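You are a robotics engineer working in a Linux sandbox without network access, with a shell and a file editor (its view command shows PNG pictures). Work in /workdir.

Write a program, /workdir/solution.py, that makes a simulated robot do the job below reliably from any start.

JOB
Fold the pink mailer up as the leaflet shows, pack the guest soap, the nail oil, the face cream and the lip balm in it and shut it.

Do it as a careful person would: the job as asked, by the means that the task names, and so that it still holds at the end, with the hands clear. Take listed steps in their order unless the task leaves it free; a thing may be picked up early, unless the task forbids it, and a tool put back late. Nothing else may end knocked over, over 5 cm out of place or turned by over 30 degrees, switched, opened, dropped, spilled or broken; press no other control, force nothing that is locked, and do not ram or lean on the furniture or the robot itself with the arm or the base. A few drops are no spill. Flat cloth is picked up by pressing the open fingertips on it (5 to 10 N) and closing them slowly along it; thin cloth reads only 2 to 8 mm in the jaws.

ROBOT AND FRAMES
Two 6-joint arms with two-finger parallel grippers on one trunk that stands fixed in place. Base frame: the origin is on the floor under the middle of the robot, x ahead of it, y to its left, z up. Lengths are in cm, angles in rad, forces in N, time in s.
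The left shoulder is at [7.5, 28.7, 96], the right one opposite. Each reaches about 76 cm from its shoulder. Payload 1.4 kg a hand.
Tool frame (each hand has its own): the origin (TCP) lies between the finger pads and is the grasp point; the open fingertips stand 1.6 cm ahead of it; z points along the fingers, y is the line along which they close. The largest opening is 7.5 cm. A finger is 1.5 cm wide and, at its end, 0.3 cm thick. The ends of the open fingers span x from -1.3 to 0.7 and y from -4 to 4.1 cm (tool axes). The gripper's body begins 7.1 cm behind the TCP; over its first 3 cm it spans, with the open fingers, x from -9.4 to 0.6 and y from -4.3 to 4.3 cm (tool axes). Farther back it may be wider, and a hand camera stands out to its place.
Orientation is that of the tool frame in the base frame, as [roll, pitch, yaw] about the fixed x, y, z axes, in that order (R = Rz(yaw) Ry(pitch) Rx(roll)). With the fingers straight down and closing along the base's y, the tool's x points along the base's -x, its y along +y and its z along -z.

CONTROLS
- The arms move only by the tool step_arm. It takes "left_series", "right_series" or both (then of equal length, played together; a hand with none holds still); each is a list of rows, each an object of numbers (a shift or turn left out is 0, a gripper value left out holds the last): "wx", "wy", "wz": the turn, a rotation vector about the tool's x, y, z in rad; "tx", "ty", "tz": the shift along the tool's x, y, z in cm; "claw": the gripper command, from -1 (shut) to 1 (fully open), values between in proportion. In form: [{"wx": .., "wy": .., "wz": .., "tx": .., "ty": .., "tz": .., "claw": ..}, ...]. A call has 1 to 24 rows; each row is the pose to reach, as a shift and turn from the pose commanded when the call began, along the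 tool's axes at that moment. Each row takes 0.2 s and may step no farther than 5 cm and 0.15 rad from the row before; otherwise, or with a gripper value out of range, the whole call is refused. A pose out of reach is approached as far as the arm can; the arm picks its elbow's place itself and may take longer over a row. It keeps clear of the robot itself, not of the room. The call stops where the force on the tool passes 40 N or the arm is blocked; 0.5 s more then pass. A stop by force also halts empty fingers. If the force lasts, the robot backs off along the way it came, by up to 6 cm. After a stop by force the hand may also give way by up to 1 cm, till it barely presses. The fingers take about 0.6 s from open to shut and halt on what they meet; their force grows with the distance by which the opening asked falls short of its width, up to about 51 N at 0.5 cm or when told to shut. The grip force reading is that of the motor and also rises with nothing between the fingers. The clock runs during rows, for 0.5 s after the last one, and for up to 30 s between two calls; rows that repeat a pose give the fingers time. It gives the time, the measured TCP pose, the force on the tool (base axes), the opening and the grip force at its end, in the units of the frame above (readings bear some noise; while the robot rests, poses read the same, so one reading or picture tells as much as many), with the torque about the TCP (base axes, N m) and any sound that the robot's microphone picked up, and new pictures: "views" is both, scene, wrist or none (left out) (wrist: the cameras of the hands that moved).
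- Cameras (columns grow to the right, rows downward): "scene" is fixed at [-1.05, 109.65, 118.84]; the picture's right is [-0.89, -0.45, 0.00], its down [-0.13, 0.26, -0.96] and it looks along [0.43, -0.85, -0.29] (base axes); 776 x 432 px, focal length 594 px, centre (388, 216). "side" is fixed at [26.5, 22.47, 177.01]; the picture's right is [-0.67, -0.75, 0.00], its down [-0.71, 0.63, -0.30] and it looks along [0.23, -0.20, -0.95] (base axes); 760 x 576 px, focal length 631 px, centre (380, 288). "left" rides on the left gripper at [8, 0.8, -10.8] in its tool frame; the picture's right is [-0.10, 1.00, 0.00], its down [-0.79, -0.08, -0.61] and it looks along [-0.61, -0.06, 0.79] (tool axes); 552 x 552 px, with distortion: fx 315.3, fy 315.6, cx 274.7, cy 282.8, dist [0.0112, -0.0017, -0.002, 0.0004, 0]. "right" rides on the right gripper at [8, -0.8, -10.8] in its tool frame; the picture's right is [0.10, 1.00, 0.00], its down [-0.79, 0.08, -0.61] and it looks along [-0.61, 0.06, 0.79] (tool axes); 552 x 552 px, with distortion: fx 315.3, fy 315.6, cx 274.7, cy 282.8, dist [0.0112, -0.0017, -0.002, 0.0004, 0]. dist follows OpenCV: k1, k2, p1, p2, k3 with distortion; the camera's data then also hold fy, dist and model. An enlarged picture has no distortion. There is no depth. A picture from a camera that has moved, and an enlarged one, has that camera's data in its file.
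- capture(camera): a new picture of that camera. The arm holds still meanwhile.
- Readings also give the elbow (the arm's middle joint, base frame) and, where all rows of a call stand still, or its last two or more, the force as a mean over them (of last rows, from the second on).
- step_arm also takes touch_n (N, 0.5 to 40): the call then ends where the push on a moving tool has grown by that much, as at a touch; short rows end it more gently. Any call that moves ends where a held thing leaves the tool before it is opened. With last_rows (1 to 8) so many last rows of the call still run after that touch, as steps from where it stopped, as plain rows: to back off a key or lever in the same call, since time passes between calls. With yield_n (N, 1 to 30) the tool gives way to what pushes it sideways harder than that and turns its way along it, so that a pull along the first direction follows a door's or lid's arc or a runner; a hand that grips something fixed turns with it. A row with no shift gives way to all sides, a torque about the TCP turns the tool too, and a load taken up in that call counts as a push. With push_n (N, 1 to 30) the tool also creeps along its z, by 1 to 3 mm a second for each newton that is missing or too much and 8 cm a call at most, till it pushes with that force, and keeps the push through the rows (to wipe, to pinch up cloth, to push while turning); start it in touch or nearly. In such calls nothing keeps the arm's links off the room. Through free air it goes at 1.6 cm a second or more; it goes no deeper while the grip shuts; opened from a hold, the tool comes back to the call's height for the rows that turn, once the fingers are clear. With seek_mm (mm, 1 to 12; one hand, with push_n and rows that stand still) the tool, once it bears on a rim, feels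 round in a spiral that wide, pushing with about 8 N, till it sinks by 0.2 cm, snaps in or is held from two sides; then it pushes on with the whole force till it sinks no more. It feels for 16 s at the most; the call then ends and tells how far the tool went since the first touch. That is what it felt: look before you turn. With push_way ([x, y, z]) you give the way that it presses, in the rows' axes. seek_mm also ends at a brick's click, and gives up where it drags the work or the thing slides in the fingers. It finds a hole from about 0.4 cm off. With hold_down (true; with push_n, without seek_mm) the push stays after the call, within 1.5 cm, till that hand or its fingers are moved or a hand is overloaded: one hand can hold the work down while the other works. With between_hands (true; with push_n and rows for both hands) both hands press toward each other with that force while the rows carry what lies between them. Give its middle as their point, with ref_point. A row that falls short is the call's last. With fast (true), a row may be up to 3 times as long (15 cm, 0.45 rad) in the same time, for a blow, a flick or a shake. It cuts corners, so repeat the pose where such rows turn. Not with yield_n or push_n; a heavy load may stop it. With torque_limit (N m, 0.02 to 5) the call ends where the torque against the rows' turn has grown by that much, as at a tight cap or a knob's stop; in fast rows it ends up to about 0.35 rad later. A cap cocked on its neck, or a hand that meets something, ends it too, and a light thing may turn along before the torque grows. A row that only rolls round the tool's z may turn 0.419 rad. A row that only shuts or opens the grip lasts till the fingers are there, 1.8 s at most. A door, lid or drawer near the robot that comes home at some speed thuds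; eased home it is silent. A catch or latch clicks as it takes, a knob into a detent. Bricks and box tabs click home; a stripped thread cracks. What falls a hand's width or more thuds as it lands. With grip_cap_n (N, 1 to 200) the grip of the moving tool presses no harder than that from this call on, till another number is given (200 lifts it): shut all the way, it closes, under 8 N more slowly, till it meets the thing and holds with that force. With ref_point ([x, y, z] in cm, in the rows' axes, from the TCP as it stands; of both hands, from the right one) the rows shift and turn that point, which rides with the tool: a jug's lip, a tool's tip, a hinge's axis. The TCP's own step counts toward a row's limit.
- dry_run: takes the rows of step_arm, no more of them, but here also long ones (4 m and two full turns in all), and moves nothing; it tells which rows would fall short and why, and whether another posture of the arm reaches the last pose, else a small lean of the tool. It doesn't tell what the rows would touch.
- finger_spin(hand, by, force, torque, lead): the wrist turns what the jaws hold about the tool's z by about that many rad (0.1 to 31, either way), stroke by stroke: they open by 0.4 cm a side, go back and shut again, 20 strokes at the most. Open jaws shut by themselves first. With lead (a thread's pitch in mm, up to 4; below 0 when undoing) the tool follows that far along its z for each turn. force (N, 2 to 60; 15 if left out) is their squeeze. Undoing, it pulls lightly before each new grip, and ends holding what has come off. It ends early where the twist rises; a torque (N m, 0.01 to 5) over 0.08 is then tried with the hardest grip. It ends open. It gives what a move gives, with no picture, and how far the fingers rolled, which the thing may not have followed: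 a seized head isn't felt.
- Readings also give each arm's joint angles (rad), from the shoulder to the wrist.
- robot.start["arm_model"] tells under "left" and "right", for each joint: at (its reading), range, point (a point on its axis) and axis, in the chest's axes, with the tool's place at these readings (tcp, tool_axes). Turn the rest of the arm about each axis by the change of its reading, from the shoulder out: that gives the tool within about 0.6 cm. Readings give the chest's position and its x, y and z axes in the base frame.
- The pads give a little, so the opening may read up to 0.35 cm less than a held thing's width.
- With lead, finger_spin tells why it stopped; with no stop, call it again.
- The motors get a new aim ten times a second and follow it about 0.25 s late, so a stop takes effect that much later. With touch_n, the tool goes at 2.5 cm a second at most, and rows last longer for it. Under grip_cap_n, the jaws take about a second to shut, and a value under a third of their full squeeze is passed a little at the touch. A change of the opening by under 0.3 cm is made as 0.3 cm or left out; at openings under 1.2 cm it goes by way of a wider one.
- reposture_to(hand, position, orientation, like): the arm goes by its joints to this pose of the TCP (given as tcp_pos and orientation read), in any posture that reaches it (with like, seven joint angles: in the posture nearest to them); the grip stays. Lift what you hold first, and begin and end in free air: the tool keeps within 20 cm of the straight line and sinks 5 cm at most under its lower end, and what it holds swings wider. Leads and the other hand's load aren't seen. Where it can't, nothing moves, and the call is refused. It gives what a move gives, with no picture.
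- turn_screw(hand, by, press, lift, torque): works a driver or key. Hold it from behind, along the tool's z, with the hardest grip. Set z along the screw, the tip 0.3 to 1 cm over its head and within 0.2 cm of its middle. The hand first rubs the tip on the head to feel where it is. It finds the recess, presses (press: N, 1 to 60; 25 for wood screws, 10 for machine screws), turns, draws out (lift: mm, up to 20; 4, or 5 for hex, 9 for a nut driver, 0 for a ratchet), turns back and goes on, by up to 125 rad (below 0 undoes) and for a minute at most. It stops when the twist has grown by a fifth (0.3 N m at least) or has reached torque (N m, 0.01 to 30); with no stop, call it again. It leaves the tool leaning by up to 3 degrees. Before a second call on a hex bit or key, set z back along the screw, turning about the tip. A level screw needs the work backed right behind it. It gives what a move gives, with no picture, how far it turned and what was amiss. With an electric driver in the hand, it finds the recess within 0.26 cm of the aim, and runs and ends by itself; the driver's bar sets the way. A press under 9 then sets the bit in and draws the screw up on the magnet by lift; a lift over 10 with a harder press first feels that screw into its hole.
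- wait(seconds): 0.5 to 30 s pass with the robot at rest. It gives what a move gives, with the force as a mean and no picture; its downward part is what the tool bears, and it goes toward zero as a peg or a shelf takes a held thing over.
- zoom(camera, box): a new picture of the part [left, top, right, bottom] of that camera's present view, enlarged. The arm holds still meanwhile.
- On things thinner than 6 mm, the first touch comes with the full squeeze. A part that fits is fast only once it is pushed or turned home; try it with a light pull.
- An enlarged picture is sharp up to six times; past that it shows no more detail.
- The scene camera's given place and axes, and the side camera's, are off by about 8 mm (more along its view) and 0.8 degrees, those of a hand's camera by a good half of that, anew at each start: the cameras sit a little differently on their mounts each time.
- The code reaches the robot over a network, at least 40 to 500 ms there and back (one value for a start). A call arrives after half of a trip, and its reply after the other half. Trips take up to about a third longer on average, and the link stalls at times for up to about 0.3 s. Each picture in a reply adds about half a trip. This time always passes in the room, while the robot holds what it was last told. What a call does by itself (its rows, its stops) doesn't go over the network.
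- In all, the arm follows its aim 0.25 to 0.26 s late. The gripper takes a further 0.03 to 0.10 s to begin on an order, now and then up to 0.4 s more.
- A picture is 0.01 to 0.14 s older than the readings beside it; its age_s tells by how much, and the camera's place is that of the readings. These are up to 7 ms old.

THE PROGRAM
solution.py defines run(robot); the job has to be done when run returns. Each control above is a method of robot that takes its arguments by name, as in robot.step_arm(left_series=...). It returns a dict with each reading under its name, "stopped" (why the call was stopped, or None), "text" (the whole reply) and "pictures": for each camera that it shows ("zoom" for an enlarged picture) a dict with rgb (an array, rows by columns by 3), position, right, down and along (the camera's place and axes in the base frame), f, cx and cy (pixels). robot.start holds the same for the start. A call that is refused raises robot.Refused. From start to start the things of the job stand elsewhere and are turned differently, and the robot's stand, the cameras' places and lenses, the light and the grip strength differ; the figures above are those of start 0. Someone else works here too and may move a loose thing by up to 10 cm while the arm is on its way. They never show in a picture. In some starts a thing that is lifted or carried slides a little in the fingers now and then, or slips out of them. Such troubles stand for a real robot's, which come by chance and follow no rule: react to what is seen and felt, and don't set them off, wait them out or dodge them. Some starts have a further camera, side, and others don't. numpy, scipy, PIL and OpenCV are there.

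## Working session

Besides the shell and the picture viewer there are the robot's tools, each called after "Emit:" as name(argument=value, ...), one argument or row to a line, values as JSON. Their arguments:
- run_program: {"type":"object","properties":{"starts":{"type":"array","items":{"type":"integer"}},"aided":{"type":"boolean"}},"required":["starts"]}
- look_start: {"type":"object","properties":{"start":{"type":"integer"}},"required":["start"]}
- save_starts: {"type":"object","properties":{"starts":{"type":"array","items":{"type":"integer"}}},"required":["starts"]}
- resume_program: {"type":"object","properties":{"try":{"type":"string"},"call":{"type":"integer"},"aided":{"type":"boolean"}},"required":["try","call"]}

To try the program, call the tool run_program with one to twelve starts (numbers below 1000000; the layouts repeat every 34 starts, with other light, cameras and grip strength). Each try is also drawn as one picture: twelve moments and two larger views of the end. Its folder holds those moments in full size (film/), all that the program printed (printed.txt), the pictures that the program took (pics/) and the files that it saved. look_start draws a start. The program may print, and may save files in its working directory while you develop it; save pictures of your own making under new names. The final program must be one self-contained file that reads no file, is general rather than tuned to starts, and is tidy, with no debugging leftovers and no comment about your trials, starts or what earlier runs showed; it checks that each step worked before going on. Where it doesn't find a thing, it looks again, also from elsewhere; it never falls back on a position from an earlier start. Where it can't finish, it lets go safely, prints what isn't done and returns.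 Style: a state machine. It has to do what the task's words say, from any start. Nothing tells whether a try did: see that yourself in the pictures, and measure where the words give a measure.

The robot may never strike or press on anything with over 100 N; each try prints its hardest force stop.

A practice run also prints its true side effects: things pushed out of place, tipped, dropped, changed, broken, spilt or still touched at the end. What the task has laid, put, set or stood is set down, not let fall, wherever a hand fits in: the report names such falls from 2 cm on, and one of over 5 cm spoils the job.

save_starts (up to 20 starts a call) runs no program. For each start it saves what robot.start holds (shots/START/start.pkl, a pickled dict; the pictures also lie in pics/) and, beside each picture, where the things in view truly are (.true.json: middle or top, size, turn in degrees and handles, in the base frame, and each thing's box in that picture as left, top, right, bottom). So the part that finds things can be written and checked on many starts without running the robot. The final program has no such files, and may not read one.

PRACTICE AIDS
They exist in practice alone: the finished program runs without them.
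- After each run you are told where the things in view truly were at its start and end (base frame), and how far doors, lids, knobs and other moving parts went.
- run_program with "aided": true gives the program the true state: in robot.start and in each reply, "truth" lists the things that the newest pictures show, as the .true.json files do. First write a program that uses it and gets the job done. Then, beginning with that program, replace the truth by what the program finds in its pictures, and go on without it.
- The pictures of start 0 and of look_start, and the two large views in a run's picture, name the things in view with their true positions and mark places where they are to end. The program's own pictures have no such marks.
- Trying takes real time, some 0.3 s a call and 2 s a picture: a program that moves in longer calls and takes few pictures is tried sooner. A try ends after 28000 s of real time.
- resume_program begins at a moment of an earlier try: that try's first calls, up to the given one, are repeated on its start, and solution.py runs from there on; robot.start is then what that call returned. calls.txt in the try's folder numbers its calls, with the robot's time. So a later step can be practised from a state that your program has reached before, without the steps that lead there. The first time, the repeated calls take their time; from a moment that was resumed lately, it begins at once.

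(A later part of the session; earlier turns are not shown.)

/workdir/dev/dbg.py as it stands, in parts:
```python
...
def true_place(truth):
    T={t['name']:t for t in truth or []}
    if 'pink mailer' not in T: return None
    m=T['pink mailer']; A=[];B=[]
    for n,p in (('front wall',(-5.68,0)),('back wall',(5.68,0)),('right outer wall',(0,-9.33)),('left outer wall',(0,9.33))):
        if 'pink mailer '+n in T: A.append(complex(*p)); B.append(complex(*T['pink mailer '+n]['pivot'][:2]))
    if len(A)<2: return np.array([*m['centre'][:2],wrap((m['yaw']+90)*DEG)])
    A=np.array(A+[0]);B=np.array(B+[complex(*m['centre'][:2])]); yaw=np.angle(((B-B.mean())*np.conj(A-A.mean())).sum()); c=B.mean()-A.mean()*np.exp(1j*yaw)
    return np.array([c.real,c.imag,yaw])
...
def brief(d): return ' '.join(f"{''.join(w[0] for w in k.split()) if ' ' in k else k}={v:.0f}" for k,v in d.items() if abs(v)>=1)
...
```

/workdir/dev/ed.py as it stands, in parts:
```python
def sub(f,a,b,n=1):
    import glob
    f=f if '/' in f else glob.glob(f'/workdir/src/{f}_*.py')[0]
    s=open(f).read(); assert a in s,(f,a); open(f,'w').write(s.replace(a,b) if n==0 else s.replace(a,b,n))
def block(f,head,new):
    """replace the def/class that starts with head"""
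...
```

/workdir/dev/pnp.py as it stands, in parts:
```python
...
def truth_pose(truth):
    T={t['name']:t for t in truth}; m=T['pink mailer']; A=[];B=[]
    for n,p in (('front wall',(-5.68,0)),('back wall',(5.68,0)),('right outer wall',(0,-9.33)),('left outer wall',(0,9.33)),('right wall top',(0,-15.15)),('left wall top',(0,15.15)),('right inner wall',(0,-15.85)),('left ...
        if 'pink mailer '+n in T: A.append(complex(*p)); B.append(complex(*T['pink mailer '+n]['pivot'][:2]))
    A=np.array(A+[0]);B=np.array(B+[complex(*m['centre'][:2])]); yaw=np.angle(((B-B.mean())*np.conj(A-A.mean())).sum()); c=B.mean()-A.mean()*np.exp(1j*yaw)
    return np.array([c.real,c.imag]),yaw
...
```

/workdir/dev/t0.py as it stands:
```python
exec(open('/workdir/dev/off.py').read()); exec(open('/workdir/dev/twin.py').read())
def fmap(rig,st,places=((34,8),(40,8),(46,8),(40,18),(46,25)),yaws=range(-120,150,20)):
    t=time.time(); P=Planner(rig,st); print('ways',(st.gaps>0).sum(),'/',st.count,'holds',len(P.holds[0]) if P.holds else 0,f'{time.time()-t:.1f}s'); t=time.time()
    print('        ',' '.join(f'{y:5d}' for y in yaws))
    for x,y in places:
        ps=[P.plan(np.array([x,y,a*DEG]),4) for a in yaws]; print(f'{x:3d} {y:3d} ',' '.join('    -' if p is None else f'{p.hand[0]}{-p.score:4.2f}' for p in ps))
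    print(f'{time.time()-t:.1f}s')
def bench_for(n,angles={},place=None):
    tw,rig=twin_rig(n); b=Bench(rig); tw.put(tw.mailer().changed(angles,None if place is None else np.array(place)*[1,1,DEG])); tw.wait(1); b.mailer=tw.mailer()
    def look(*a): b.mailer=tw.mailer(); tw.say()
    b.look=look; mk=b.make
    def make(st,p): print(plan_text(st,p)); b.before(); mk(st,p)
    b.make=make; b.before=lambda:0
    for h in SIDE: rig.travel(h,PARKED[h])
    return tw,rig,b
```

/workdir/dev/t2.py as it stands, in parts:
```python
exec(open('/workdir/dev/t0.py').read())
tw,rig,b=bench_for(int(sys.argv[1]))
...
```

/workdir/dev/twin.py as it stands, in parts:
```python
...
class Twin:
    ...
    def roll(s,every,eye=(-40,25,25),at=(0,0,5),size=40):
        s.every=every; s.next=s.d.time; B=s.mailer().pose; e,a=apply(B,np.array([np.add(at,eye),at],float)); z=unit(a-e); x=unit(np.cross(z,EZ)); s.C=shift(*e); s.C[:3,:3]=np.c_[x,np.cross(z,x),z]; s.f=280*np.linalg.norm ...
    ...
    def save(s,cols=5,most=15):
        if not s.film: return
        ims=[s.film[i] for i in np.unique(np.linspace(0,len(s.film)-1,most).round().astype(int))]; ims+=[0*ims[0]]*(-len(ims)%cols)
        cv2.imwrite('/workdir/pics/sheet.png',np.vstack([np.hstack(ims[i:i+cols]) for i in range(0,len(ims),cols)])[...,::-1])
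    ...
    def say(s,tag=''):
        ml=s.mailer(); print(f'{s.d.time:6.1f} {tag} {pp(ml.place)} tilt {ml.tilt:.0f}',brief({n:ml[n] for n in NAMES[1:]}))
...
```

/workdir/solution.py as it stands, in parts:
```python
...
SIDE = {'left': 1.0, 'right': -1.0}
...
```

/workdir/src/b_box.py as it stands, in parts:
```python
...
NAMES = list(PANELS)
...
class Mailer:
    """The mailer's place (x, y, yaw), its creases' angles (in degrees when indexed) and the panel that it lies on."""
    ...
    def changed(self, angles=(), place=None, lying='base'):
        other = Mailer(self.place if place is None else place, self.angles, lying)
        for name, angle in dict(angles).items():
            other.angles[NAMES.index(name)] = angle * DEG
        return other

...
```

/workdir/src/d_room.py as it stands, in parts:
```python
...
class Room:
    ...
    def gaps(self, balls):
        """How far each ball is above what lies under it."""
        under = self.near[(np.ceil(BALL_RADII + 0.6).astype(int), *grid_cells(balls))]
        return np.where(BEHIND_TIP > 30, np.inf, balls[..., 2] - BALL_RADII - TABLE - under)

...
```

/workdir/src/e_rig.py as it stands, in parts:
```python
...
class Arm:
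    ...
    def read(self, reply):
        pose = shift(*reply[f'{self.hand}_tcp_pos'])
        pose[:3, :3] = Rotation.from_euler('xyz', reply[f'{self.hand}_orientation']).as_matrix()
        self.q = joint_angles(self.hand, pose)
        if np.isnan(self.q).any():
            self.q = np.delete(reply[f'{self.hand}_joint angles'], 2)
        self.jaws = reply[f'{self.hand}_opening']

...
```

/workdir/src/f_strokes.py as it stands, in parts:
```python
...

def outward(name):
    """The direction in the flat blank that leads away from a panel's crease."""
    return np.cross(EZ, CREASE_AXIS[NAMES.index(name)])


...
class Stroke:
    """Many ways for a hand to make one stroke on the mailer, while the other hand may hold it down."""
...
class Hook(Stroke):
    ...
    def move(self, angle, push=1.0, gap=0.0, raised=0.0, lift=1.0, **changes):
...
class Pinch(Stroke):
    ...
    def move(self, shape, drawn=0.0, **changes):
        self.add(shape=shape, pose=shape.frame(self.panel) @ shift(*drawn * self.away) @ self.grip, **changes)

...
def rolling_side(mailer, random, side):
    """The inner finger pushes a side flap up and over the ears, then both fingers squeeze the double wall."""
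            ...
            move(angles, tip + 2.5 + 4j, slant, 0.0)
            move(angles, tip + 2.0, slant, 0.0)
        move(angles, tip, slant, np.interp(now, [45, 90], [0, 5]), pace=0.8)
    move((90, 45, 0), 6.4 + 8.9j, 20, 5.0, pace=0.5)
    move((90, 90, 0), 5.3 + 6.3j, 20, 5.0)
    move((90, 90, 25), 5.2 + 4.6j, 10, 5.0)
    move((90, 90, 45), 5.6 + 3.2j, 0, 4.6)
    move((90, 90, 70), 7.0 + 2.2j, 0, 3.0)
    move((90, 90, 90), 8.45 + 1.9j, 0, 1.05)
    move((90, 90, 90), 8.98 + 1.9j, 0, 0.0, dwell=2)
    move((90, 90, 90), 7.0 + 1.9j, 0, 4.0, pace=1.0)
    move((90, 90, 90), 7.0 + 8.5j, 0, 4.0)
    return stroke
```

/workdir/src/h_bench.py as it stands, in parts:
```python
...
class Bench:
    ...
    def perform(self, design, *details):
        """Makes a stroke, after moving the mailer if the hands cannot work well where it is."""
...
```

```bash
cd /workdir && cat dev/twin.py dev/off.py dev/ed.py dev/sheet.py dev/m.py
```

```text
"""My own rough physics stand-in (for designing moves). usage: exec after solution.py"""
import mujoco, os, sys, pickle, copy
sys.path.insert(0,'/workdir/dev'); from cam import true_things
def _v(a): return ' '.join(f'{x/100:.5f}' for x in np.ravel(a))
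KP=[70,70,75,11,11,9]; KD=[5,5,5,1.,1,.6]; DB=np.array([.25,.84,.49,.55,.46,.44])*DEG
PAR=dict(sb=.51,My=.6,K=.42,rho=.045,mu_f=1.0,mu_t=.7,mu_c=.5,neg=-100,k0=.54,k1=.65)
PAR.update(eval('dict('+os.environ.get('PAR','')+')'))
def twin_xml(T,edge):
    prof=[(0,-.6,.3),(2,-2.1,.7),(4,-3.7,1.5),(5,-4.8,2.),(6,-6.5,2.5),(7,-9.4,2.8)]; asset=''
    for sg in (1,-1):
        for k,(a,b) in enumerate(((0,1),(1,3),(3,5))):
            asset+=f'<mesh name="f{sg}{k}" vertex="{_v([(x,sg*y,TIP-d) for d,x0,t in (prof[a],prof[b]) for x in (x0,.6) for y in (0,t)])}"/>'
    arms='';act='';eq=''
    for h,s in SIDE.items():
        J=lambda j,ax,ref=0: f'<joint name="{h}{j}" axis="{ax}" ref="{ref}" damping="{KD[j]}" armature=".02" frictionloss="{DB[j]*KP[j]}" solimpfriction=".999 .999 .001" solreffriction=".004 1"/>'
        G=lambda a,m=.3,c='.25 .25 .25': f'<geom {a} mass="{m}" rgba="{c} 1" contype="{2 if s>0 else 4}" conaffinity="{5 if s>0 else 3}" friction="{PAR["mu_f"]} .005 .0001" priority="2"/>'
        fing=''.join(f'<body gravcomp="1"><joint name="{h}f{sg}" type="slide" axis="0 {sg} 0" damping="150" armature=".5"/>'+''.join(G(f'type="mesh" mesh="f{sg}{k}"',.02) for k in range(3))+'</body>' for sg in (1,-1))
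        arms+=f'''<body pos="{_v([6,30*s,96])}" gravcomp="1">{J(0,f"0 0 {-s}")}{G('size=".04"')}<body pos=".02 0 0" gravcomp="1">{J(1,"0 1 0")}{G('type="capsule" size=".03" fromto="0 0 0 0 0 .264"',1.2,'.9 .9 .9')}
<body pos="0 0 .264" gravcomp="1">{J(2,"0 1 0",np.pi/2)}{G('type="capsule" size=".028" fromto=".03 0 .06 .245 0 .06"',.85,'.9 .9 .9')}<body pos=".245 0 .06" gravcomp="1">{J(3,"0 1 0",np.pi/2)}{G('type="capsule" size=".033" fromto="0 0 0 0 0 -.074"',.45)}
<body pos="0 0 -.074" gravcomp="1">{J(4,f"{s} 0 0",np.pi/2)}{J(5,f"0 0 {s}")}{G('type="capsule" size=".03" fromto="0 0 0 0 0 -.05"',.5)}<body name="{h}" pos="-.044 0 -.1663" quat="0 0 1 0" gravcomp="1">
{G('type="box" pos="-.044 0 -.078" size=".05 .043 .022"',.3)}{G('type="capsule" size=".006" fromto="0 0 -.12 .085 0 -.125"',.01)}{G(f'type="box" pos=".09 {.008*s} -.122" size=".008 .008 .008"',.01)}{fing}</body></body></body></body></body></body>'''
        act+=''.join(f'<position joint="{h}{j}" kp="{KP[j]}"/>' for j in range(6))+''.join(f'<position joint="{h}f{sg}" kp="20000" forcerange="-50 50"/>' for sg in (1,-1))
        eq+=f'<joint joint1="{h}f1" joint2="{h}f-1" solref=".003 1" solimp=".99 .999 .001"/>'
    def panel(i):
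        nonlocal asset
        o=OUTLINES[i]; n=NAMES[i]; parts=[o]
        if 'inner' in n: parts=[o[[0,1,2,-1]],o[3:7],o[7:11]]
        if n=='base':
            R=lambda a,b,c,d: np.array([(a,c,0),(b,c,0),(b,d,0),(a,d,0)])
            parts=[R(-5.68,5.68,-8.43,8.43)]+[R(a,b,s*c,s*d) for s in (1,-1) for a,b,c,d in ((-5.68,5.68,8.9,9.33),(-5.68,-4.13,8.43,8.9),(-1.78,1.78,8.43,8.9),(4.13,5.68,8.43,8.9))]
        g=''
        for k,p in enumerate(parts):
            p=p-CREASE_AT[i]; c=f'density="{PAR["rho"]*5000}" rgba=".85 .65 .7 1" friction="{PAR["mu_c"]} .005 .0001"'
            if n in ('base','front','back','lid') or 'outer' in n or 'top' in n: g+=f'<geom type="box" pos="{_v((p.max(0)+p.min(0))/2)}" size="{_v((p.max(0)-p.min(0))/2+EZ*.1)}" {c}/>'
            else: asset+=f'<mesh name="p{i}_{k}" vertex="{_v(np.r_[p+EZ*.1,p-EZ*.1])}"/>'; g+=f'<geom type="mesh" mesh="p{i}_{k}" {c}/>'
        L=np.ptp((o[np.abs((o-CREASE_AT[i])@np.cross(CREASE_AXIS[i],EZ))<.01] if i else o)@CREASE_AXIS[i])/100*PAR['K']
        j=f'<joint name="c{i}" axis="{_v(CREASE_AXIS[i])}" stiffness="{L}" damping="{L*.06}" armature="2e-5" range="{PAR["neg"]*DEG} {178*DEG}"/>' if i else '<freejoint name="box"/>'
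        return f'<body name="p{i}" pos="{_v(CREASE_AT[i]-CREASE_AT[max(PARENT[i],0)])}">{j}{g}'+''.join(panel(k) for k in range(len(NAMES)) if PARENT[k]==i)+'</body>'
    box=panel(0); items=''; C=[]
    for n,c in (('guest soap','.55 .8 .62'),('nail oil','.5 .62 .9'),('face cream','.85 .85 .85'),('lip balm','.55 .4 .1')):
        t=T[n]; s=np.array(t['size'])/2; C.append(t['centre'])
        items+=f'<body name="{n}" pos="{_v(t["centre"])}" euler="0 0 {t["yaw"]*DEG}"><freejoint/><geom condim="4" mass=".03" rgba="{c} 1" '+(f'type="box" size="{_v(s)}"' if s[0]!=s[1] else f'type="cylinder" size="{_v(s[1:])}"')+'/></body>'
    C=np.mean(C,0); a=-np.arctan(edge[1])
    return f'''<mujoco><compiler angle="radian"/><option timestep=".002" integrator="implicitfast" cone="elliptic" impratio="5"/><default><geom solref=".004 1" solimp=".98 .999 .0005"/></default><asset>{asset}</asset><worldbody>
<geom type="box" pos="{_v([edge[0]+38*np.cos(a),38*np.sin(a),72])}" euler="0 0 {a}" size=".38 .66 .02" rgba=".62 .62 .62 1" friction="{PAR['mu_t']} .005 .0001" priority="1"/>
<geom type="box" pos="{_v([C[0],C[1],74.3])}" euler="0 0 {t['yaw']*DEG}" size=".085 .1 .003" rgba=".8 .66 .45 1"/><geom type="plane" size="5 5 1" rgba=".7 .55 .35 1"/>{arms}{box}{items}</worldbody><actuator>{act}</actuator><equality>{eq}</equality></mujoco>'''
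class Twin:
    class Refused(Exception): pass
    twin=1; truth=None
    def __init__(s,n,edge=None):
        s.st=pickle.load(open(f'/workdir/shots/{n}/start.pkl','rb')); T=true_things(n); s.n=0; s.film=[]; s.maxf=0
        s.rooms=pickle.load(open('/workdir/dev/rooms.pkl','rb')); dp=s.rooms[n]['depth']; s.room=s.rooms[n]
        s.m=m=mujoco.MjModel.from_xml_string(twin_xml(T,(-dp[0,70],dp[0,70]-dp[0,71]))); s.d=d=mujoco.MjData(m)
        s.qa={h:m.joint(h+'0').qposadr[0] for h in SIDE}; s.ca=m.joint('c1').qposadr[0]; s.ci=np.array([m.joint(f'c{i}').qposadr[0] for i in range(1,17)]); s.cj=[m.joint(f'c{i}').id for i in range(1,17)]; s.k0=m.jnt_stiffness[s.cj].copy(); m.dof_frictionloss[m.jnt_dofadr[s.cj]]=s.k0*.1; s.cmd={}; s.claw={}; s.mount={}
        for k,h in enumerate(SIDE):
            a=Arm(h,s.st); s.mount[h]=a.model.camera_mount; d.qpos[s.qa[h]:][:8]=d.ctrl[8*k:][:8]=[*a.q,.0375,.0375]; s.cmd[h]=tool_pose(h,a.q); s.claw[h]=1
        t=T['pink mailer']; s.put(Mailer([*t['centre'][:2],(t['yaw']+90)*DEG])); s.start=dict(s.st,**s.rep()); s.every=None
    def put(s,ml):
        a=s.m.joint('box').qposadr[0]; p=ml.place; s.d.qpos[a:a+7]=[p[0]/100,p[1]/100,.741,np.cos(p[2]/2),0,0,np.sin(p[2]/2)]
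        s.d.qpos[s.ci]=s.m.qpos_spring[s.ci]=ml.angles[1:]; s.mx=1.7*ml.angles[1:]; mujoco.mj_forward(s.m,s.d)
    def mailer(s):
        b=s.d.body('p0'); ml=Mailer([*b.xpos[:2]*100,np.arctan2(b.xmat[3],b.xmat[0])],np.r_[0,s.d.qpos[s.ci]]); ml.tilt=np.arccos(min(1,b.xmat[8]))/DEG; return ml
    def rep(s):
        r=dict(stopped=None,text='',time_s=s.d.time); s.t=s.d.time
        for h in SIDE:
            q=s.d.qpos[s.qa[h]:][:8]; T=tool_pose(h,q[:6])
            r.update({h+'_tcp_pos':T[:3,3],h+'_orientation':Rotation.from_matrix(T[:3,:3]).as_euler('xyz'),h+'_opening':max(0,q[6:].sum()*100),h+'_wrist_force':np.zeros(3),h+'_finger_force':0,h+'_joint angles':np.insert(q[:6],2,0)})
        return r
    def tick(s):
        for k,h in enumerate(SIDE):
            c=s.d.ctrl[8*k+6:][:2]; c+=np.clip(((s.claw[h]+1)*.01875 if s.claw[h]>-1 else -.002)-c,-.00125,.00125)
        mujoco.mj_step(s.m,s.d,10); th=s.d.qpos[s.ci]; p=s.m.qpos_spring[s.ci]; y=12*DEG
        s.mx=np.maximum(s.mx,th); sb=np.maximum(14*DEG,PAR['sb']*s.mx*np.minimum(s.mx/(80*DEG),1)); p=np.clip(p,th-sb,th+sb); p=p+np.maximum(th-.8*sb-p,0)*.02/7
        s.m.qpos_spring[s.ci]=p; s.m.jnt_stiffness[s.cj]=s.k0*PAR['My']/PAR['K']/sb
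        if s.every and s.d.time>=s.next: s.next=s.d.time+s.every; s.snap()
    def step_arm(s,**kw):
        s.n+=1; S={h:kw[h+'_series'] for h in SIDE if h+'_series' in kw}; T0=dict(s.cmd)
        for i in range(len(list(S.values())[0])):
            a=s.d.ctrl.copy(); b=a.copy()
            for k,h in enumerate(SIDE):
                if h in S: r=S[h][i]; s.cmd[h]=T0[h]@nudge([r[c] for c in 'tx ty tz wx wy wz'.split()]); b[8*k:][:6]=joint_angles(h,s.cmd[h]); s.claw[h]=r['claw']
            for j in range(10): s.d.ctrl+=(b-a)/10; s.tick()
        for j in range(25): s.tick()
        return s.rep()
    def reposture_to(s,**k): return s.rep()
    def wait(s,seconds):
        s.n+=1
        for j in range(int(seconds*50)): s.tick()
        return s.rep()
    def render(s,C,W,H,f,cx,cy):
        X=np.stack(np.meshgrid(np.arange(W)+.5-cx,np.arange(H)+.5-cy,[f]),-1).reshape(-1,3); r=unit(X)@C[:3,:3].T; g=np.zeros(len(r),np.int32); t=np.zeros(len(r)); N=np.zeros(3*len(r))
        mujoco.mj_multiRay(s.m,s.d,C[:3,3]/100,r.ravel(),None,1,-1,g,t,N,len(r),5.); N=N.reshape(-1,3)
        return np.clip(s.m.geom_rgba[g,:3]*(.76+.26*N@unit(np.array([-.5,.3,.8])))[:,None]*255*(g>=0)[:,None],0,255).astype(np.uint8).reshape(H,W,3)
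    def roll(s,every,eye=(-40,25,25),at=(0,0,5),size=40):
        s.every=every; s.next=s.d.time; B=s.mailer().pose; e,a=apply(B,np.array([np.add(at,eye),at],float)); z=unit(a-e); x=unit(np.cross(z,EZ)); s.C=shift(*e); s.C[:3,:3]=np.c_[x,np.cross(z,x),z]; s.f=280*np.linalg.norm(a-e)/size
    def snap(s):
        im=s.render(s.C,280,210,s.f,140,105); ml=s.mailer(); w=brief({n:ml[n] for n in NAMES[1:] if abs(ml[n])>3}).split()
        for k,l in enumerate([f'{s.d.time:.1f} tilt {ml.tilt:.0f}']+[' '.join(w[i:i+5]) for i in range(0,len(w),5)]): cv2.putText(im,l,(2,10+10*k),0,.33,(255,255,0),1,cv2.LINE_AA)
        s.film.append(im)
    def save(s,cols=5,most=15):
        if not s.film: return
        ims=[s.film[i] for i in np.unique(np.linspace(0,len(s.film)-1,most).round().astype(int))]; ims+=[0*ims[0]]*(-len(ims)%cols)
        cv2.imwrite('/workdir/pics/sheet.png',np.vstack([np.hstack(ims[i:i+cols]) for i in range(0,len(ims),cols)])[...,::-1])
    def capture(s,camera):
        s.n+=1; p=dict(s.st['pictures'][camera]); p['dist']=np.zeros(5); p['fy']=p['f']
        p['rgb']=s.render(tool_pose(camera,s.d.qpos[s.qa[camera]:][:6])@s.mount[camera],552,552,p['f'],p['cx'],p['cy']); return dict(s.rep(),pictures={camera:p})
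    def say(s,tag=''):
        ml=s.mailer(); print(f'{s.d.time:6.1f} {tag} {pp(ml.place)} tilt {ml.tilt:.0f}',brief({n:ml[n] for n in NAMES[1:]}))
def twin_rig(n):
    tw=Twin(n); rig=Rig(tw); rig.room.__dict__.update(tw.room); r=rig.room; r.free|=grown(r.free,4)&(r.depth>=0)&(r.depth<5); r.set_heights(np.where(r.depth<0,-5,np.where(r.free,0,r.heights)))
    for a in rig.arms.values(): a.model.errors[:]=0
    return tw,rig
def _truth(s):
    ml=s.mailer(); b=s.d.body('p0'); N={v:k for k,v in TN.items()}
    return [dict(name='pink mailer',centre=list(b.xpos*100),yaw=ml.place[2]/DEG-90)]+[dict(name='pink mailer '+N[n],now=ml[n],pivot=list(s.d.body(f'p{i}').xpos*100)) for i,n in enumerate(NAMES) if i]
def _zoom(s,camera,box):
    s.n+=1
    if camera=='scene' and not s.every:
        c=s.st['pictures'][camera]; C=shift(*c['position']); C[:3,:3]=np.array([c['right'],c['down'],c['along']]).T; k=280/(box[2]-box[0])
        s.film.append(s.render(C,280,156,c['f']*k,(c['cx']-box[0])*k,(c['cy']-box[1])*k))
    return dict(s.rep(),truth=_truth(s),pictures={'zoom':1})
Twin.zoom=_zoom
import glob,sys,time
for f in sorted(glob.glob('/workdir/src/[a-j]_*.py'))+['/workdir/dev/dbg.py']: exec(compile(open(f).read(),f,'exec'))
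def load_view(f,bal=None):
    d=pickle.load(open(f,'rb')); p=dict(d['pic']); p['rgb']=cv2.imdecode(p['rgb'],-1); b=WhiteBalance(); b.counts=d['counts'].copy()
    o=d['other']; own=d['own'] if 'own' in d else apply(d['pose']@inv(MODELS[d['hand']].camera(d['q'])),arm_balls(MODELS[d['hand']],d['q'],d['jaws']))
    v=View(p,b,d['hand'],d['q'],d['way'],d['pose'],np.r_[np.c_[own,BALL_RADII+.35][BEHIND_TIP<10],np.c_[o,BALL_RADII[:len(o)]+.5]]); v.d=d; v.name=f.split('/')[-1][4:-4]; return v
def load_views(run,pat='*'): return [load_view(f) for f in sorted(glob.glob(f'/workdir/runs/{run}/view{pat}.pkl'))]
def models(n=0):
    st=pickle.load(open(f'/workdir/shots/{n}/start.pkl','rb')); return {h:Arm(h,st).model for h in SIDE}
def sheet(ims,cols,name='sheet'):
    ims=[np.clip(i,0,255).astype(np.uint8) for i in ims]; ims+= [0*ims[0]]*(-len(ims)%cols)
    cv2.imwrite(f'/workdir/pics/{name}.png',np.vstack([np.hstack(ims[i:i+cols]) for i in range(0,len(ims),cols)])[...,::-1])
def overlay(v,m,k=1):
    im=cv2.resize(np.clip(v.rgb,0,255).astype(np.uint8),None,fx=k,fy=k); e=Edges(m,v)
    for p,o in zip(e.pixel,e.outline): cv2.circle(im,tuple(np.round(((p+.5)*k-.5)*8).astype(int).tolist()),6,(0,255,0) if o else (0,0,255),-1,cv2.LINE_AA,3)
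    return im
MODELS=models()
log.echo=True
def sub(f,a,b,n=1):
    import glob
    f=f if '/' in f else glob.glob(f'/workdir/src/{f}_*.py')[0]
    s=open(f).read(); assert a in s,(f,a); open(f,'w').write(s.replace(a,b) if n==0 else s.replace(a,b,n))
def block(f,head,new):
    """replace the def/class that starts with head"""
    import glob,re
    f=f if '/' in f else glob.glob(f'/workdir/src/{f}_*.py')[0]
    L=open(f).read().split('\n'); i=[k for k,l in enumerate(L) if l.lstrip().startswith(head)]; assert len(i)==1,(f,head,i); i=i[0]
    ind=len(L[i])-len(L[i].lstrip()); j=i+1
    while j<len(L) and (not L[j].strip() or len(L[j])-len(L[j].lstrip())>ind): j+=1
    while not L[j-1].strip(): j-=1
    if not new:
        while j<len(L) and not L[j].strip(): j+=1
    open(f,'w').write('\n'.join(L[:i]+(new.strip('\n').split('\n') if new else [])+L[j:]))
import sys, glob
from PIL import Image, ImageDraw
run=sorted(glob.glob('/workdir/runs/*'))[-1] if sys.argv[1]=='last' else glob.glob(f'/workdir/runs/{sys.argv[1]}*')[0]
pat=sys.argv[2]; cols=int(sys.argv[3]); w=int(sys.argv[4])
fs=sorted(glob.glob(f'{run}/pics/*{pat}.png'))
if len(sys.argv)>5: fs=eval('fs['+sys.argv[5]+']')
ims=[Image.open(f).convert('RGB') for f in fs]
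h=max(int(i.size[1]*w/i.size[0]) for i in ims)
W=Image.new('RGB',(w*cols,h*((len(ims)+cols-1)//cols)))
for k,(f,i) in enumerate(zip(fs,ims)):
    i=i.resize((w,int(i.size[1]*w/i.size[0])),Image.LANCZOS); ImageDraw.Draw(i).text((3,3),f.split('/')[-1][:-4],fill='yellow'); W.paste(i,((k%cols)*w,(k//cols)*h))
W.save('/workdir/pics/sheet.png'); print(run,len(ims))
class Man:
    """manual moves in the mailer's frame"""
    def __init__(s,b): s.b=b; s.rig=b.rig; s.r=b.rig.robot; s.M=b.mailer.pose; s.last={}; s.f=dict(left=0,right=0)
    def tip(s,h): return apply(inv(s.M)@s.rig.arms[h].pose,np.array([[0,s.f[h]*s.rig.arms[h].jaws/2*np.cos(s.last[h][6]*DEG),TIP]]))[0]
    def to(s,h,*k): k=np.r_[k,0,0,0][:11]; s.b.approach(h,s.M@key_poses(k[None],s.f[h]),k[7]); s.last[h]=k
    def go(s,h,*ks,pace=1.):
        rows=[]
        for k in ks:
            l=s.last[h]; n=l.copy()
            for a,x in k.items(): n['u v z hd ln pt tw op fu fv fz'.split().index(a)]=x
            c=np.abs(n-l); m=max(np.linalg.norm(c[:3]),c[3:7].max()/6,c[7]/1.2,c[8:].max()/3)
            rows+=list(np.linspace(l,n,int(np.ceil(m/pace+1e-6))+1)[1:]); s.last[h]=n
        K=np.array(rows); P=s.M@key_poses(K,s.f[h]); F=K[:,8:]@s.M[:3,:3].T; a=s.rig.arms[h]; q=a.model.joints(P); B=arm_balls(a.model,q+yielding(h,q,F),K[:,7])
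        g=gap_between(B,s.rig.arms[OTHER[h]].balls()).min(); p=(np.hypot(np.maximum(B[...,0]-15,0),np.maximum(np.abs(B[...,2]-87)-3,0))-BALL_RADII)[:,BEHIND_TIP<=30].min()
        if min(g,p)<.7 or ease(q).min()<0: log('   WARN other',round(g,1),'platform',round(p,1),'ease',ease(q).min().round(2))
        s.b.follow(h,P,K[:,7],F)
    def see(s,tag='',at=(3,0,5),size=50,cam='scene',h=None):
        rep=s.rig.reply; T=zoom(s.r,cam,apply(s.M,np.array([at],float))[0],size)['truth']; p=true_place(T); A=true_angles(T); z=[t['centre'][2]-74 for t in T if t['name']=='pink mailer']
        if p is not None: P=s.b.off@on_table(p); p=np.array([*P[:2,3],np.arctan2(P[1,0],P[0,0])])
        s.b.mailer=s.b.mailer.changed(A,p); log(s.r.n,tag,pp(p),np.round(z,1),brief(A),*(['| err',s.tip(h)-s.last[h][:3],'F',np.round(rep[h+'_wrist_force']@s.M[:3,:3],1),'jaw',rep[h+'_opening'],rep[h+'_finger_force']] if h else []))
    def reframe(s): s.M=s.b.mailer.pose
D=dict
def options(m,ks):
    """feasible (pitch, twist) for a list of keys"""
    for h in SIDE:
        for tw_ in (0,180):
            K=np.array(ks,float)[None].repeat(21,0); K[...,5]=np.arange(-50,51,5)[:,None]; K[...,6]=tw_; e=ease(m.rig.arms[h].model.joints(m.M@key_poses(K))).min(1)
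            log(h,tw_,K[e>.05,0,5].astype(int))
```

View /workdir/start0/pics/000_side.png

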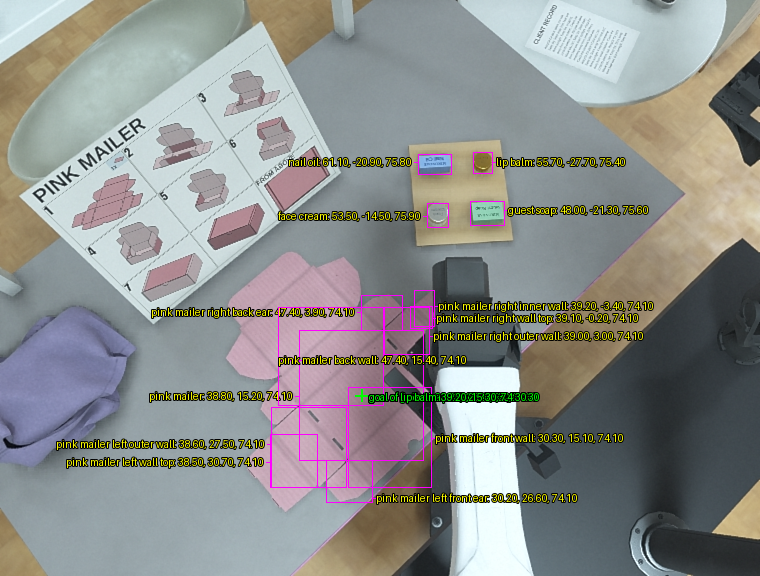

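```bash
cd /workdir && cat > /tmp/b.py <<'E'
exec(open('/workdir/dev/t0.py').read())
A={'front':88,'back':88,'left outer':28,'right outer':28}
for s in SIDE:
    for e in ('front','back'): A[f'{s} {e} ear']=86
m=Mailer([42,10,0]).changed(A)
add=Stroke.add
def a2(s,**k):
    add(s,**k); print(len(s.keys),(s.gaps>0).sum(),s.gaps.max().round(2),brief({n:s.latest.shape[n] for n in ('left outer','left top','left inner')}))
Stroke.add=a2
st=rolling_side(m,np.random.default_rng(0),'left')
E
timeout 100 python /tmp/b.py
```

```text
1 600 8.24 lo=28
2 600 4.65 lo=28
3 566 2.99 lo=28
4 565 2.93 lo=40
5 562 2.88 lo=53
6 560 2.84 lo=65
7 441 2.83 lo=78
8 426 2.83 lo=90
9 317 2.83 lo=90 lt=45
10 301 2.18 lo=90 lt=90
11 256 2.08 lo=90 lt=90 li=25
12 93 2.07 lo=90 lt=90 li=45
13 78 1.46 lo=90 lt=90 li=70
14 78 0.21 lo=90 lt=90 li=90
15 0 -0.0 lo=90 lt=90 li=90
16 0 -0.0 lo=90 lt=90 li=90
17 0 -0.0 lo=90 lt=90 li=90
```

```bash
cd /workdir && python - <<'E'
exec(open('dev/ed.py').read())
sub('f',"move((90, 90, 90), 8.45 + 1.9j, 0, 1.05)","move((90, 90, 90), 8.45 + 1.9j, 0, 1.05, touched=[name for name in NAMES if side in name])")
block('f','def outward','')
E
timeout 100 python /tmp/b.py | tail -3
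cat > /tmp/b.py <<'E'
exec(open('/workdir/dev/t0.py').read())
A={'front':88,'back':88,'left outer':28,'right outer':28}
for s in SIDE:
    for e in ('front','back'): A[f'{s} {e} ear']=86
tw,rig,b=bench_for(4,A,(42,10,10))
for s in SIDE: fmap(rig,rolling_side(b.mailer,rig.random,s),yaws=range(-80,100,20))
b.before=lambda:tw.roll(1,(-30,12,22),(0,8,5),32)
b.perform(rolling_side,'left'); b.look(); tw.film=tw.film[6:]; tw.save(5,20)
E
timeout 500 python /tmp/b.py
```

```text
15 58 0.58 lo=90 lt=90 li=90
16 58 0.58 lo=90 lt=90 li=90
17 58 0.58 lo=90 lt=90 li=90
ways 58 / 600 holds 986 1.4s
           -80   -60   -40   -20     0    20    40    60    80
 34   8      - l0.97 l0.67 l0.67 l0.80     -     -     -     -
 40   8      -     - l0.68 l0.67 l0.68 l1.36     -     -     -
 46   8      -     -     - l0.67 l0.67 l0.67     -     -     -
 40  18      -     - l0.97 l0.62 l0.62 l0.75     -     -     -
 46  25      -     -     - l1.15 l0.80 l0.93 l1.95     -     -
0.9s
ways 63 / 600 holds 974 1.5s
           -80   -60   -40   -20     0    20    40    60    80
 34   8      -     -     -     - r1.03 r1.05 r0.96 r1.40     -
 40   8      -     - r1.51 r1.52 r0.88 r0.91 r1.04     -     -
 46   8      - r1.23     - r1.36 r0.92 r0.95 r1.48     -     -
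 40  18      -     -     - r1.46 r0.99 r0.83 r1.03     -     -
 46  25      -     -     -     -     -     -     -     -     -
1.1s
   plan left -0.67 [-0.9,21.7,3.8] up[-4,6,7] cam[-9,-3,-3] hold [-0.8,-4.9,0.5] up[-1,-4,9] cam[-1,-9,-4] 2.4
  32.6  (42.33 10.47 12.6) tilt 0 front=87 back=88 lfe=86 lbe=86 lo=50 lt=61 li=53 rfe=86 rbe=86 ro=27
```

View /workdir/pics/sheet.png

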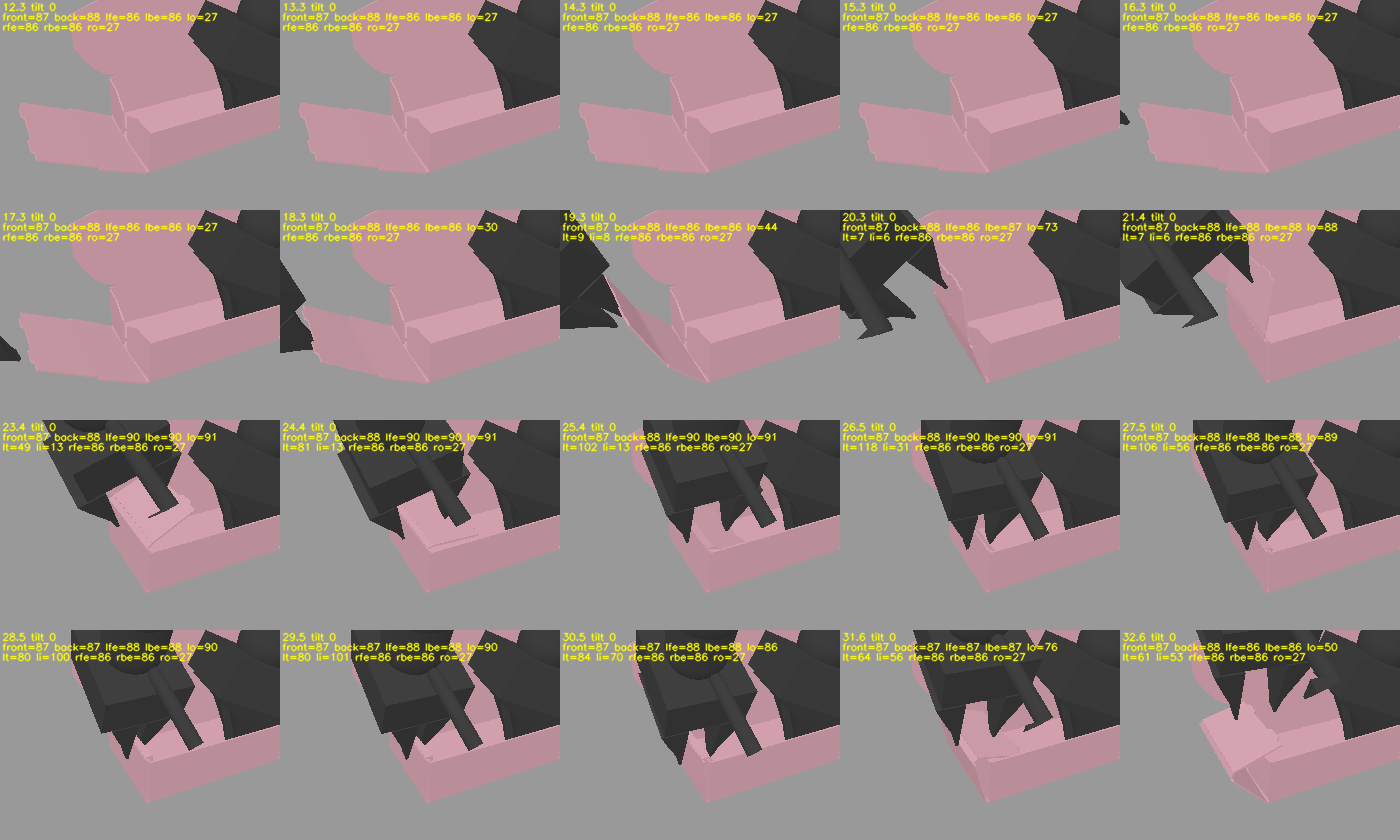

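```bash
cd /workdir && cat > /tmp/a.py <<'E'
exec(open('/workdir/dev/t0.py').read())
n=int(sys.argv[1]); tw,rig,b=bench_for(n); tw.say(); t=time.time()
def do(*a):
    print('--',a[0].__name__,a[1:]); b.perform(*a); b.look(); print('   real',round(time.time()-t),flush=True)
do(turning_page,75)
do(raising_front,100,5)
do(raising_back,'left',148,10)
do(raising_front,150,10)
for s in SIDE:
    do(twisting_ear,s,152,10)
    do(pushing,s+' back ear',4.2,(7.3,9.3),155,10)
for s in SIDE: do(tilting,s,60)
for s in SIDE: do(rolling_side,s)
E
(timeout 550 python /tmp/a.py 4 > /tmp/a4.txt 2>&1 &) ; timeout 550 python /tmp/a.py 15 > /tmp/a15.txt 2>&1; sleep 5; cut -c1-190 /tmp/a4.txt | tail -50; echo; cut -c1-190 /tmp/a15.txt | tail -50
```

```text
   6.2  (42.20 14.60 -5.0) tilt 0 
-- turning_page (75,)
  19.5  (37.11 10.83 -3.9) tilt 0 
   plan left -0.09 [-8.8,-3.6,0.2] up[-4,0,9] cam[0,10,0] hold [9.8,-10.7,0.4] up[2,-4,9] cam[-3,8,4] 4.3
  59.1  (37.49 10.99 -5.7) tilt 0 back=38 lid=-1
   real 9
-- raising_front (100, 5)
   plan left -0.35 [-8.8,-3.1,-0.1] up[-2,4,9] cam[1,9,-4] hold [2.8,-5.4,0.6] up[4,-6,7] cam[4,-5,-7] 4.2
  90.9  (37.53 10.99 -5.8) tilt 0 front=51 back=38 lid=-1
   real 12
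-- raising_back ('left', 148, 10)
   plan left -0.55 [18.5,10.6,6.4] up[-2,-1,10] cam[0,-10,-1] hold [0.9,-19.2,0.6] up[-1,-7,7] cam[-1,-7,-7] 7.0
 131.7  (37.33 10.99 -5.2) tilt 0 front=51 back=78
   real 16
-- raising_front (150, 10)
   plan left -0.28 [-9.1,6.2,3.5] up[-2,0,10] cam[0,10,0] hold [-1.1,-16.4,0.2] up[0,0,10] cam[-7,7,-1] 6.9
 165.5  (37.40 10.99 -5.4) tilt 0 front=84 back=78
   real 20
-- twisting_ear ('left', 152, 10)
   plan left -0.00 [-6.1,12.2,3.5] up[-1,-2,10] cam[0,-10,-2] hold [-1.8,-4.8,0.6] up[3,-6,7] cam[3,-7,-7] 3.6
 208.5  (37.26 11.30 -5.4) tilt 0 front=84 back=78 lfe=86
   real 30
-- pushing ('left back ear', 4.2, (7.3, 9.3), 155, 10)
   plan left -0.15 [7.9,13.2,2.8] up[-1,5,9] cam[1,-9,5] hold [-0.3,-7.6,0.4] up[1,-4,9] cam[3,-9,-4] 4.6
 239.3  (37.25 11.29 -5.3) tilt 0 front=84 back=78 lfe=86 lbe=87
   real 36
-- twisting_ear ('right', 152, 10)
   plan left -0.87 [-6.1,-12.6,3.6] up[-1,3,9] cam[0,9,-3] hold [3.1,-19.8,0.6] up[3,-5,8] cam[4,-7,-6] 2.2
 277.0  (36.60 11.37 -3.4) tilt 0 front=84 back=77 lfe=86 lbe=86 rfe=85
   real 43
-- pushing ('right back ear', 4.2, (7.3, 9.3), 155, 10)
   plan right -0.38 [8.3,-13.2,3.0] up[-1,-4,9] cam[-8,6,2] hold [-0.9,10.1,0.5] up[-4,0,9] cam[-9,0,-4] 5.3
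 310.5  (36.62 11.39 -3.3) tilt 0 front=84 back=78 lfe=86 lbe=86 rfe=85 rbe=87 rw=59
   real 50
-- tilting ('left', 60)
   plan left -0.00 [-6.0,-2.5,3.0] up[-1,0,10] cam[0,10,0]
 336.3  (36.62 11.45 -3.6) tilt 0 front=84 back=78 lfe=86 lbe=86 lo=37 rfe=84 rbe=87 rw=59
   real 52
-- tilting ('right', 60)
   plan right -0.00 [-6.0,-3.9,3.0] up[-1,0,10] cam[0,-10,0]
 360.8  (36.72 11.61 -4.1) tilt 0 front=84 back=78 lfe=86 lbe=86 lo=37 rfe=84 rbe=87 ro=37 rw=59
   real 53
-- rolling_side ('left',)
   plan left -0.71 [-0.8,20.9,5.4] up[-2,5,8] cam[-10,-1,-2] hold [-0.8,-5.2,0.5] up[-3,-4,9] cam[-4,-7,-5] 2.0
 384.6  (36.73 11.59 -4.2) tilt 0 front=84 back=79 lfe=86 lbe=85 lo=50 lt=48 li=69 rfe=84 rbe=87 ro=37 rw=59
   real 58
-- rolling_side ('right',)
   plan right -1.71 [-0.9,-21.4,5.6] up[-5,-2,8] cam[-9,1,-5] hold [1.4,1.2,0.6] up[-1,6,8] cam[-1,8,-6] 2.8
 417.0  (36.75 11.61 -4.2) tilt 0 front=84 back=78 lfe=86 lbe=86 lo=50 lt=48 li=69 rfe=85 rbe=85 ro=51 rt=41 ri=74 rw=61
   real 65

   plan left -0.82 [-8.8,7.2,-0.3] up[-2,-1,10] cam[0,10,1] hold [12.8,-7.6,0.6] up[-1,-7,7] cam[-1,-7,-7] 6.9
  75.4  (33.64 12.56 12.1) tilt 0 back=38 lid=-1
   real 45
-- raising_front (100, 5)
   plan left -1.33 [-8.8,6.2,-0.2] up[-3,-1,10] cam[0,10,1] hold [0.5,-5.2,0.6] up[4,-4,8] cam[5,-6,-6] 5.8
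 107.7  (34.04 12.62 10.7) tilt 0 front=43 back=38 lid=-1
   real 84
-- raising_back ('left', 148, 10)
   plan left -0.20 [17.5,11.6,6.9] up[2,1,10] cam[0,-10,1] hold [-1.1,-16.9,0.4] up[1,-4,9] cam[-2,9,4] 6.1
 152.1  (33.64 12.55 12.0) tilt 0 front=43 back=77
   real 89
-- raising_front (150, 10)
 170.2  (41.36 10.48 24.4) tilt 0 front=43 back=65 lid=-2
   plan right -0.17 [-9.1,-6.9,3.8] up[-5,0,9] cam[0,10,0] hold [3.0,6.5,0.5] up[-5,0,9] cam[-9,-1,-5] 5.6
 196.2  (41.47 10.52 24.9) tilt 0 front=83 back=76
   real 103
-- twisting_ear ('left', 152, 10)
 213.1  (37.40 11.74 6.0) tilt 0 front=83 back=76
   plan left -0.00 [-6.1,12.1,3.4] up[-1,-1,10] cam[0,-10,-1] hold [-1.7,-7.6,0.6] up[2,-6,7] cam[3,-7,-7] 2.4
 252.5  (37.46 11.83 5.4) tilt 0 front=84 back=76 lfe=86
   real 109
-- pushing ('left back ear', 4.2, (7.3, 9.3), 155, 10)
   plan left -0.13 [8.1,13.2,3.2] up[2,5,8] cam[2,-8,5] hold [-0.6,-5.8,0.5] up[2,-5,8] cam[3,-8,-5] 4.7
 282.9  (37.47 11.83 5.4) tilt 0 front=84 back=76 lfe=86 lbe=87
   real 113
-- twisting_ear ('right', 152, 10)
 304.1  (40.95 8.59 14.3) tilt 0 front=84 back=77 lfe=86 lbe=86
   plan right -0.06 [-6.1,-11.8,3.4] up[-1,-1,10] cam[0,10,1] hold [-3.3,12.0,0.4] up[1,4,9] cam[-3,-9,4] 2.5
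 340.7  (41.03 8.55 14.6) tilt 0 front=84 back=77 lfe=86 lbe=86 rfe=86
   real 119
-- pushing ('right back ear', 4.2, (7.3, 9.3), 155, 10)
   plan right -0.25 [8.3,-13.2,3.1] up[-2,-7,7] cam[-4,7,6] hold [0.3,10.3,0.5] up[-5,0,9] cam[-9,0,-5] 6.9
 374.9  (41.02 8.55 14.5) tilt 0 front=84 back=77 lfe=86 lbe=86 rfe=86 rbe=85
   real 125
-- tilting ('left', 60)
   plan left -0.05 [-6.0,-4.5,3.1] up[-1,-1,10] cam[0,10,1]
 400.9  (40.97 8.58 15.1) tilt 0 front=84 back=77 lfe=86 lbe=86 lo=37 rfe=86 rbe=84
   real 126
-- tilting ('right', 60)
   plan right -0.00 [-6.0,0.1,3.0] up[-1,0,10] cam[0,-10,0]
 425.2  (41.01 8.62 14.7) tilt 0 front=84 back=77 lfe=86 lbe=86 lo=37 rfe=86 rbe=84 ro=37
   real 128
-- rolling_side ('left',)
   plan left -0.58 [-0.3,21.0,5.3] up[-3,4,9] cam[-10,-1,-2] hold [0.2,-3.9,0.5] up[-4,-4,8] cam[-6,-6,-5] 2.2
 449.2  (41.02 8.60 14.5) tilt 0 front=84 back=77 lfe=86 lbe=85 lo=50 lt=44 li=70 rfe=86 rbe=84 ro=37
   real 131
-- rolling_side ('right',)
   plan right -0.93 [-1.0,-20.8,5.4] up[-3,-5,8] cam[-10,1,-2] hold [1.9,1.5,0.6] up[0,6,8] cam[0,8,-6] 2.7
 480.8  (41.02 8.61 14.6) tilt 0 front=84 back=77 lfe=86 lbe=86 lo=49 lt=45 li=71 rfe=86 rbe=83 ro=50 rt=44 ri=72
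   real 137
```

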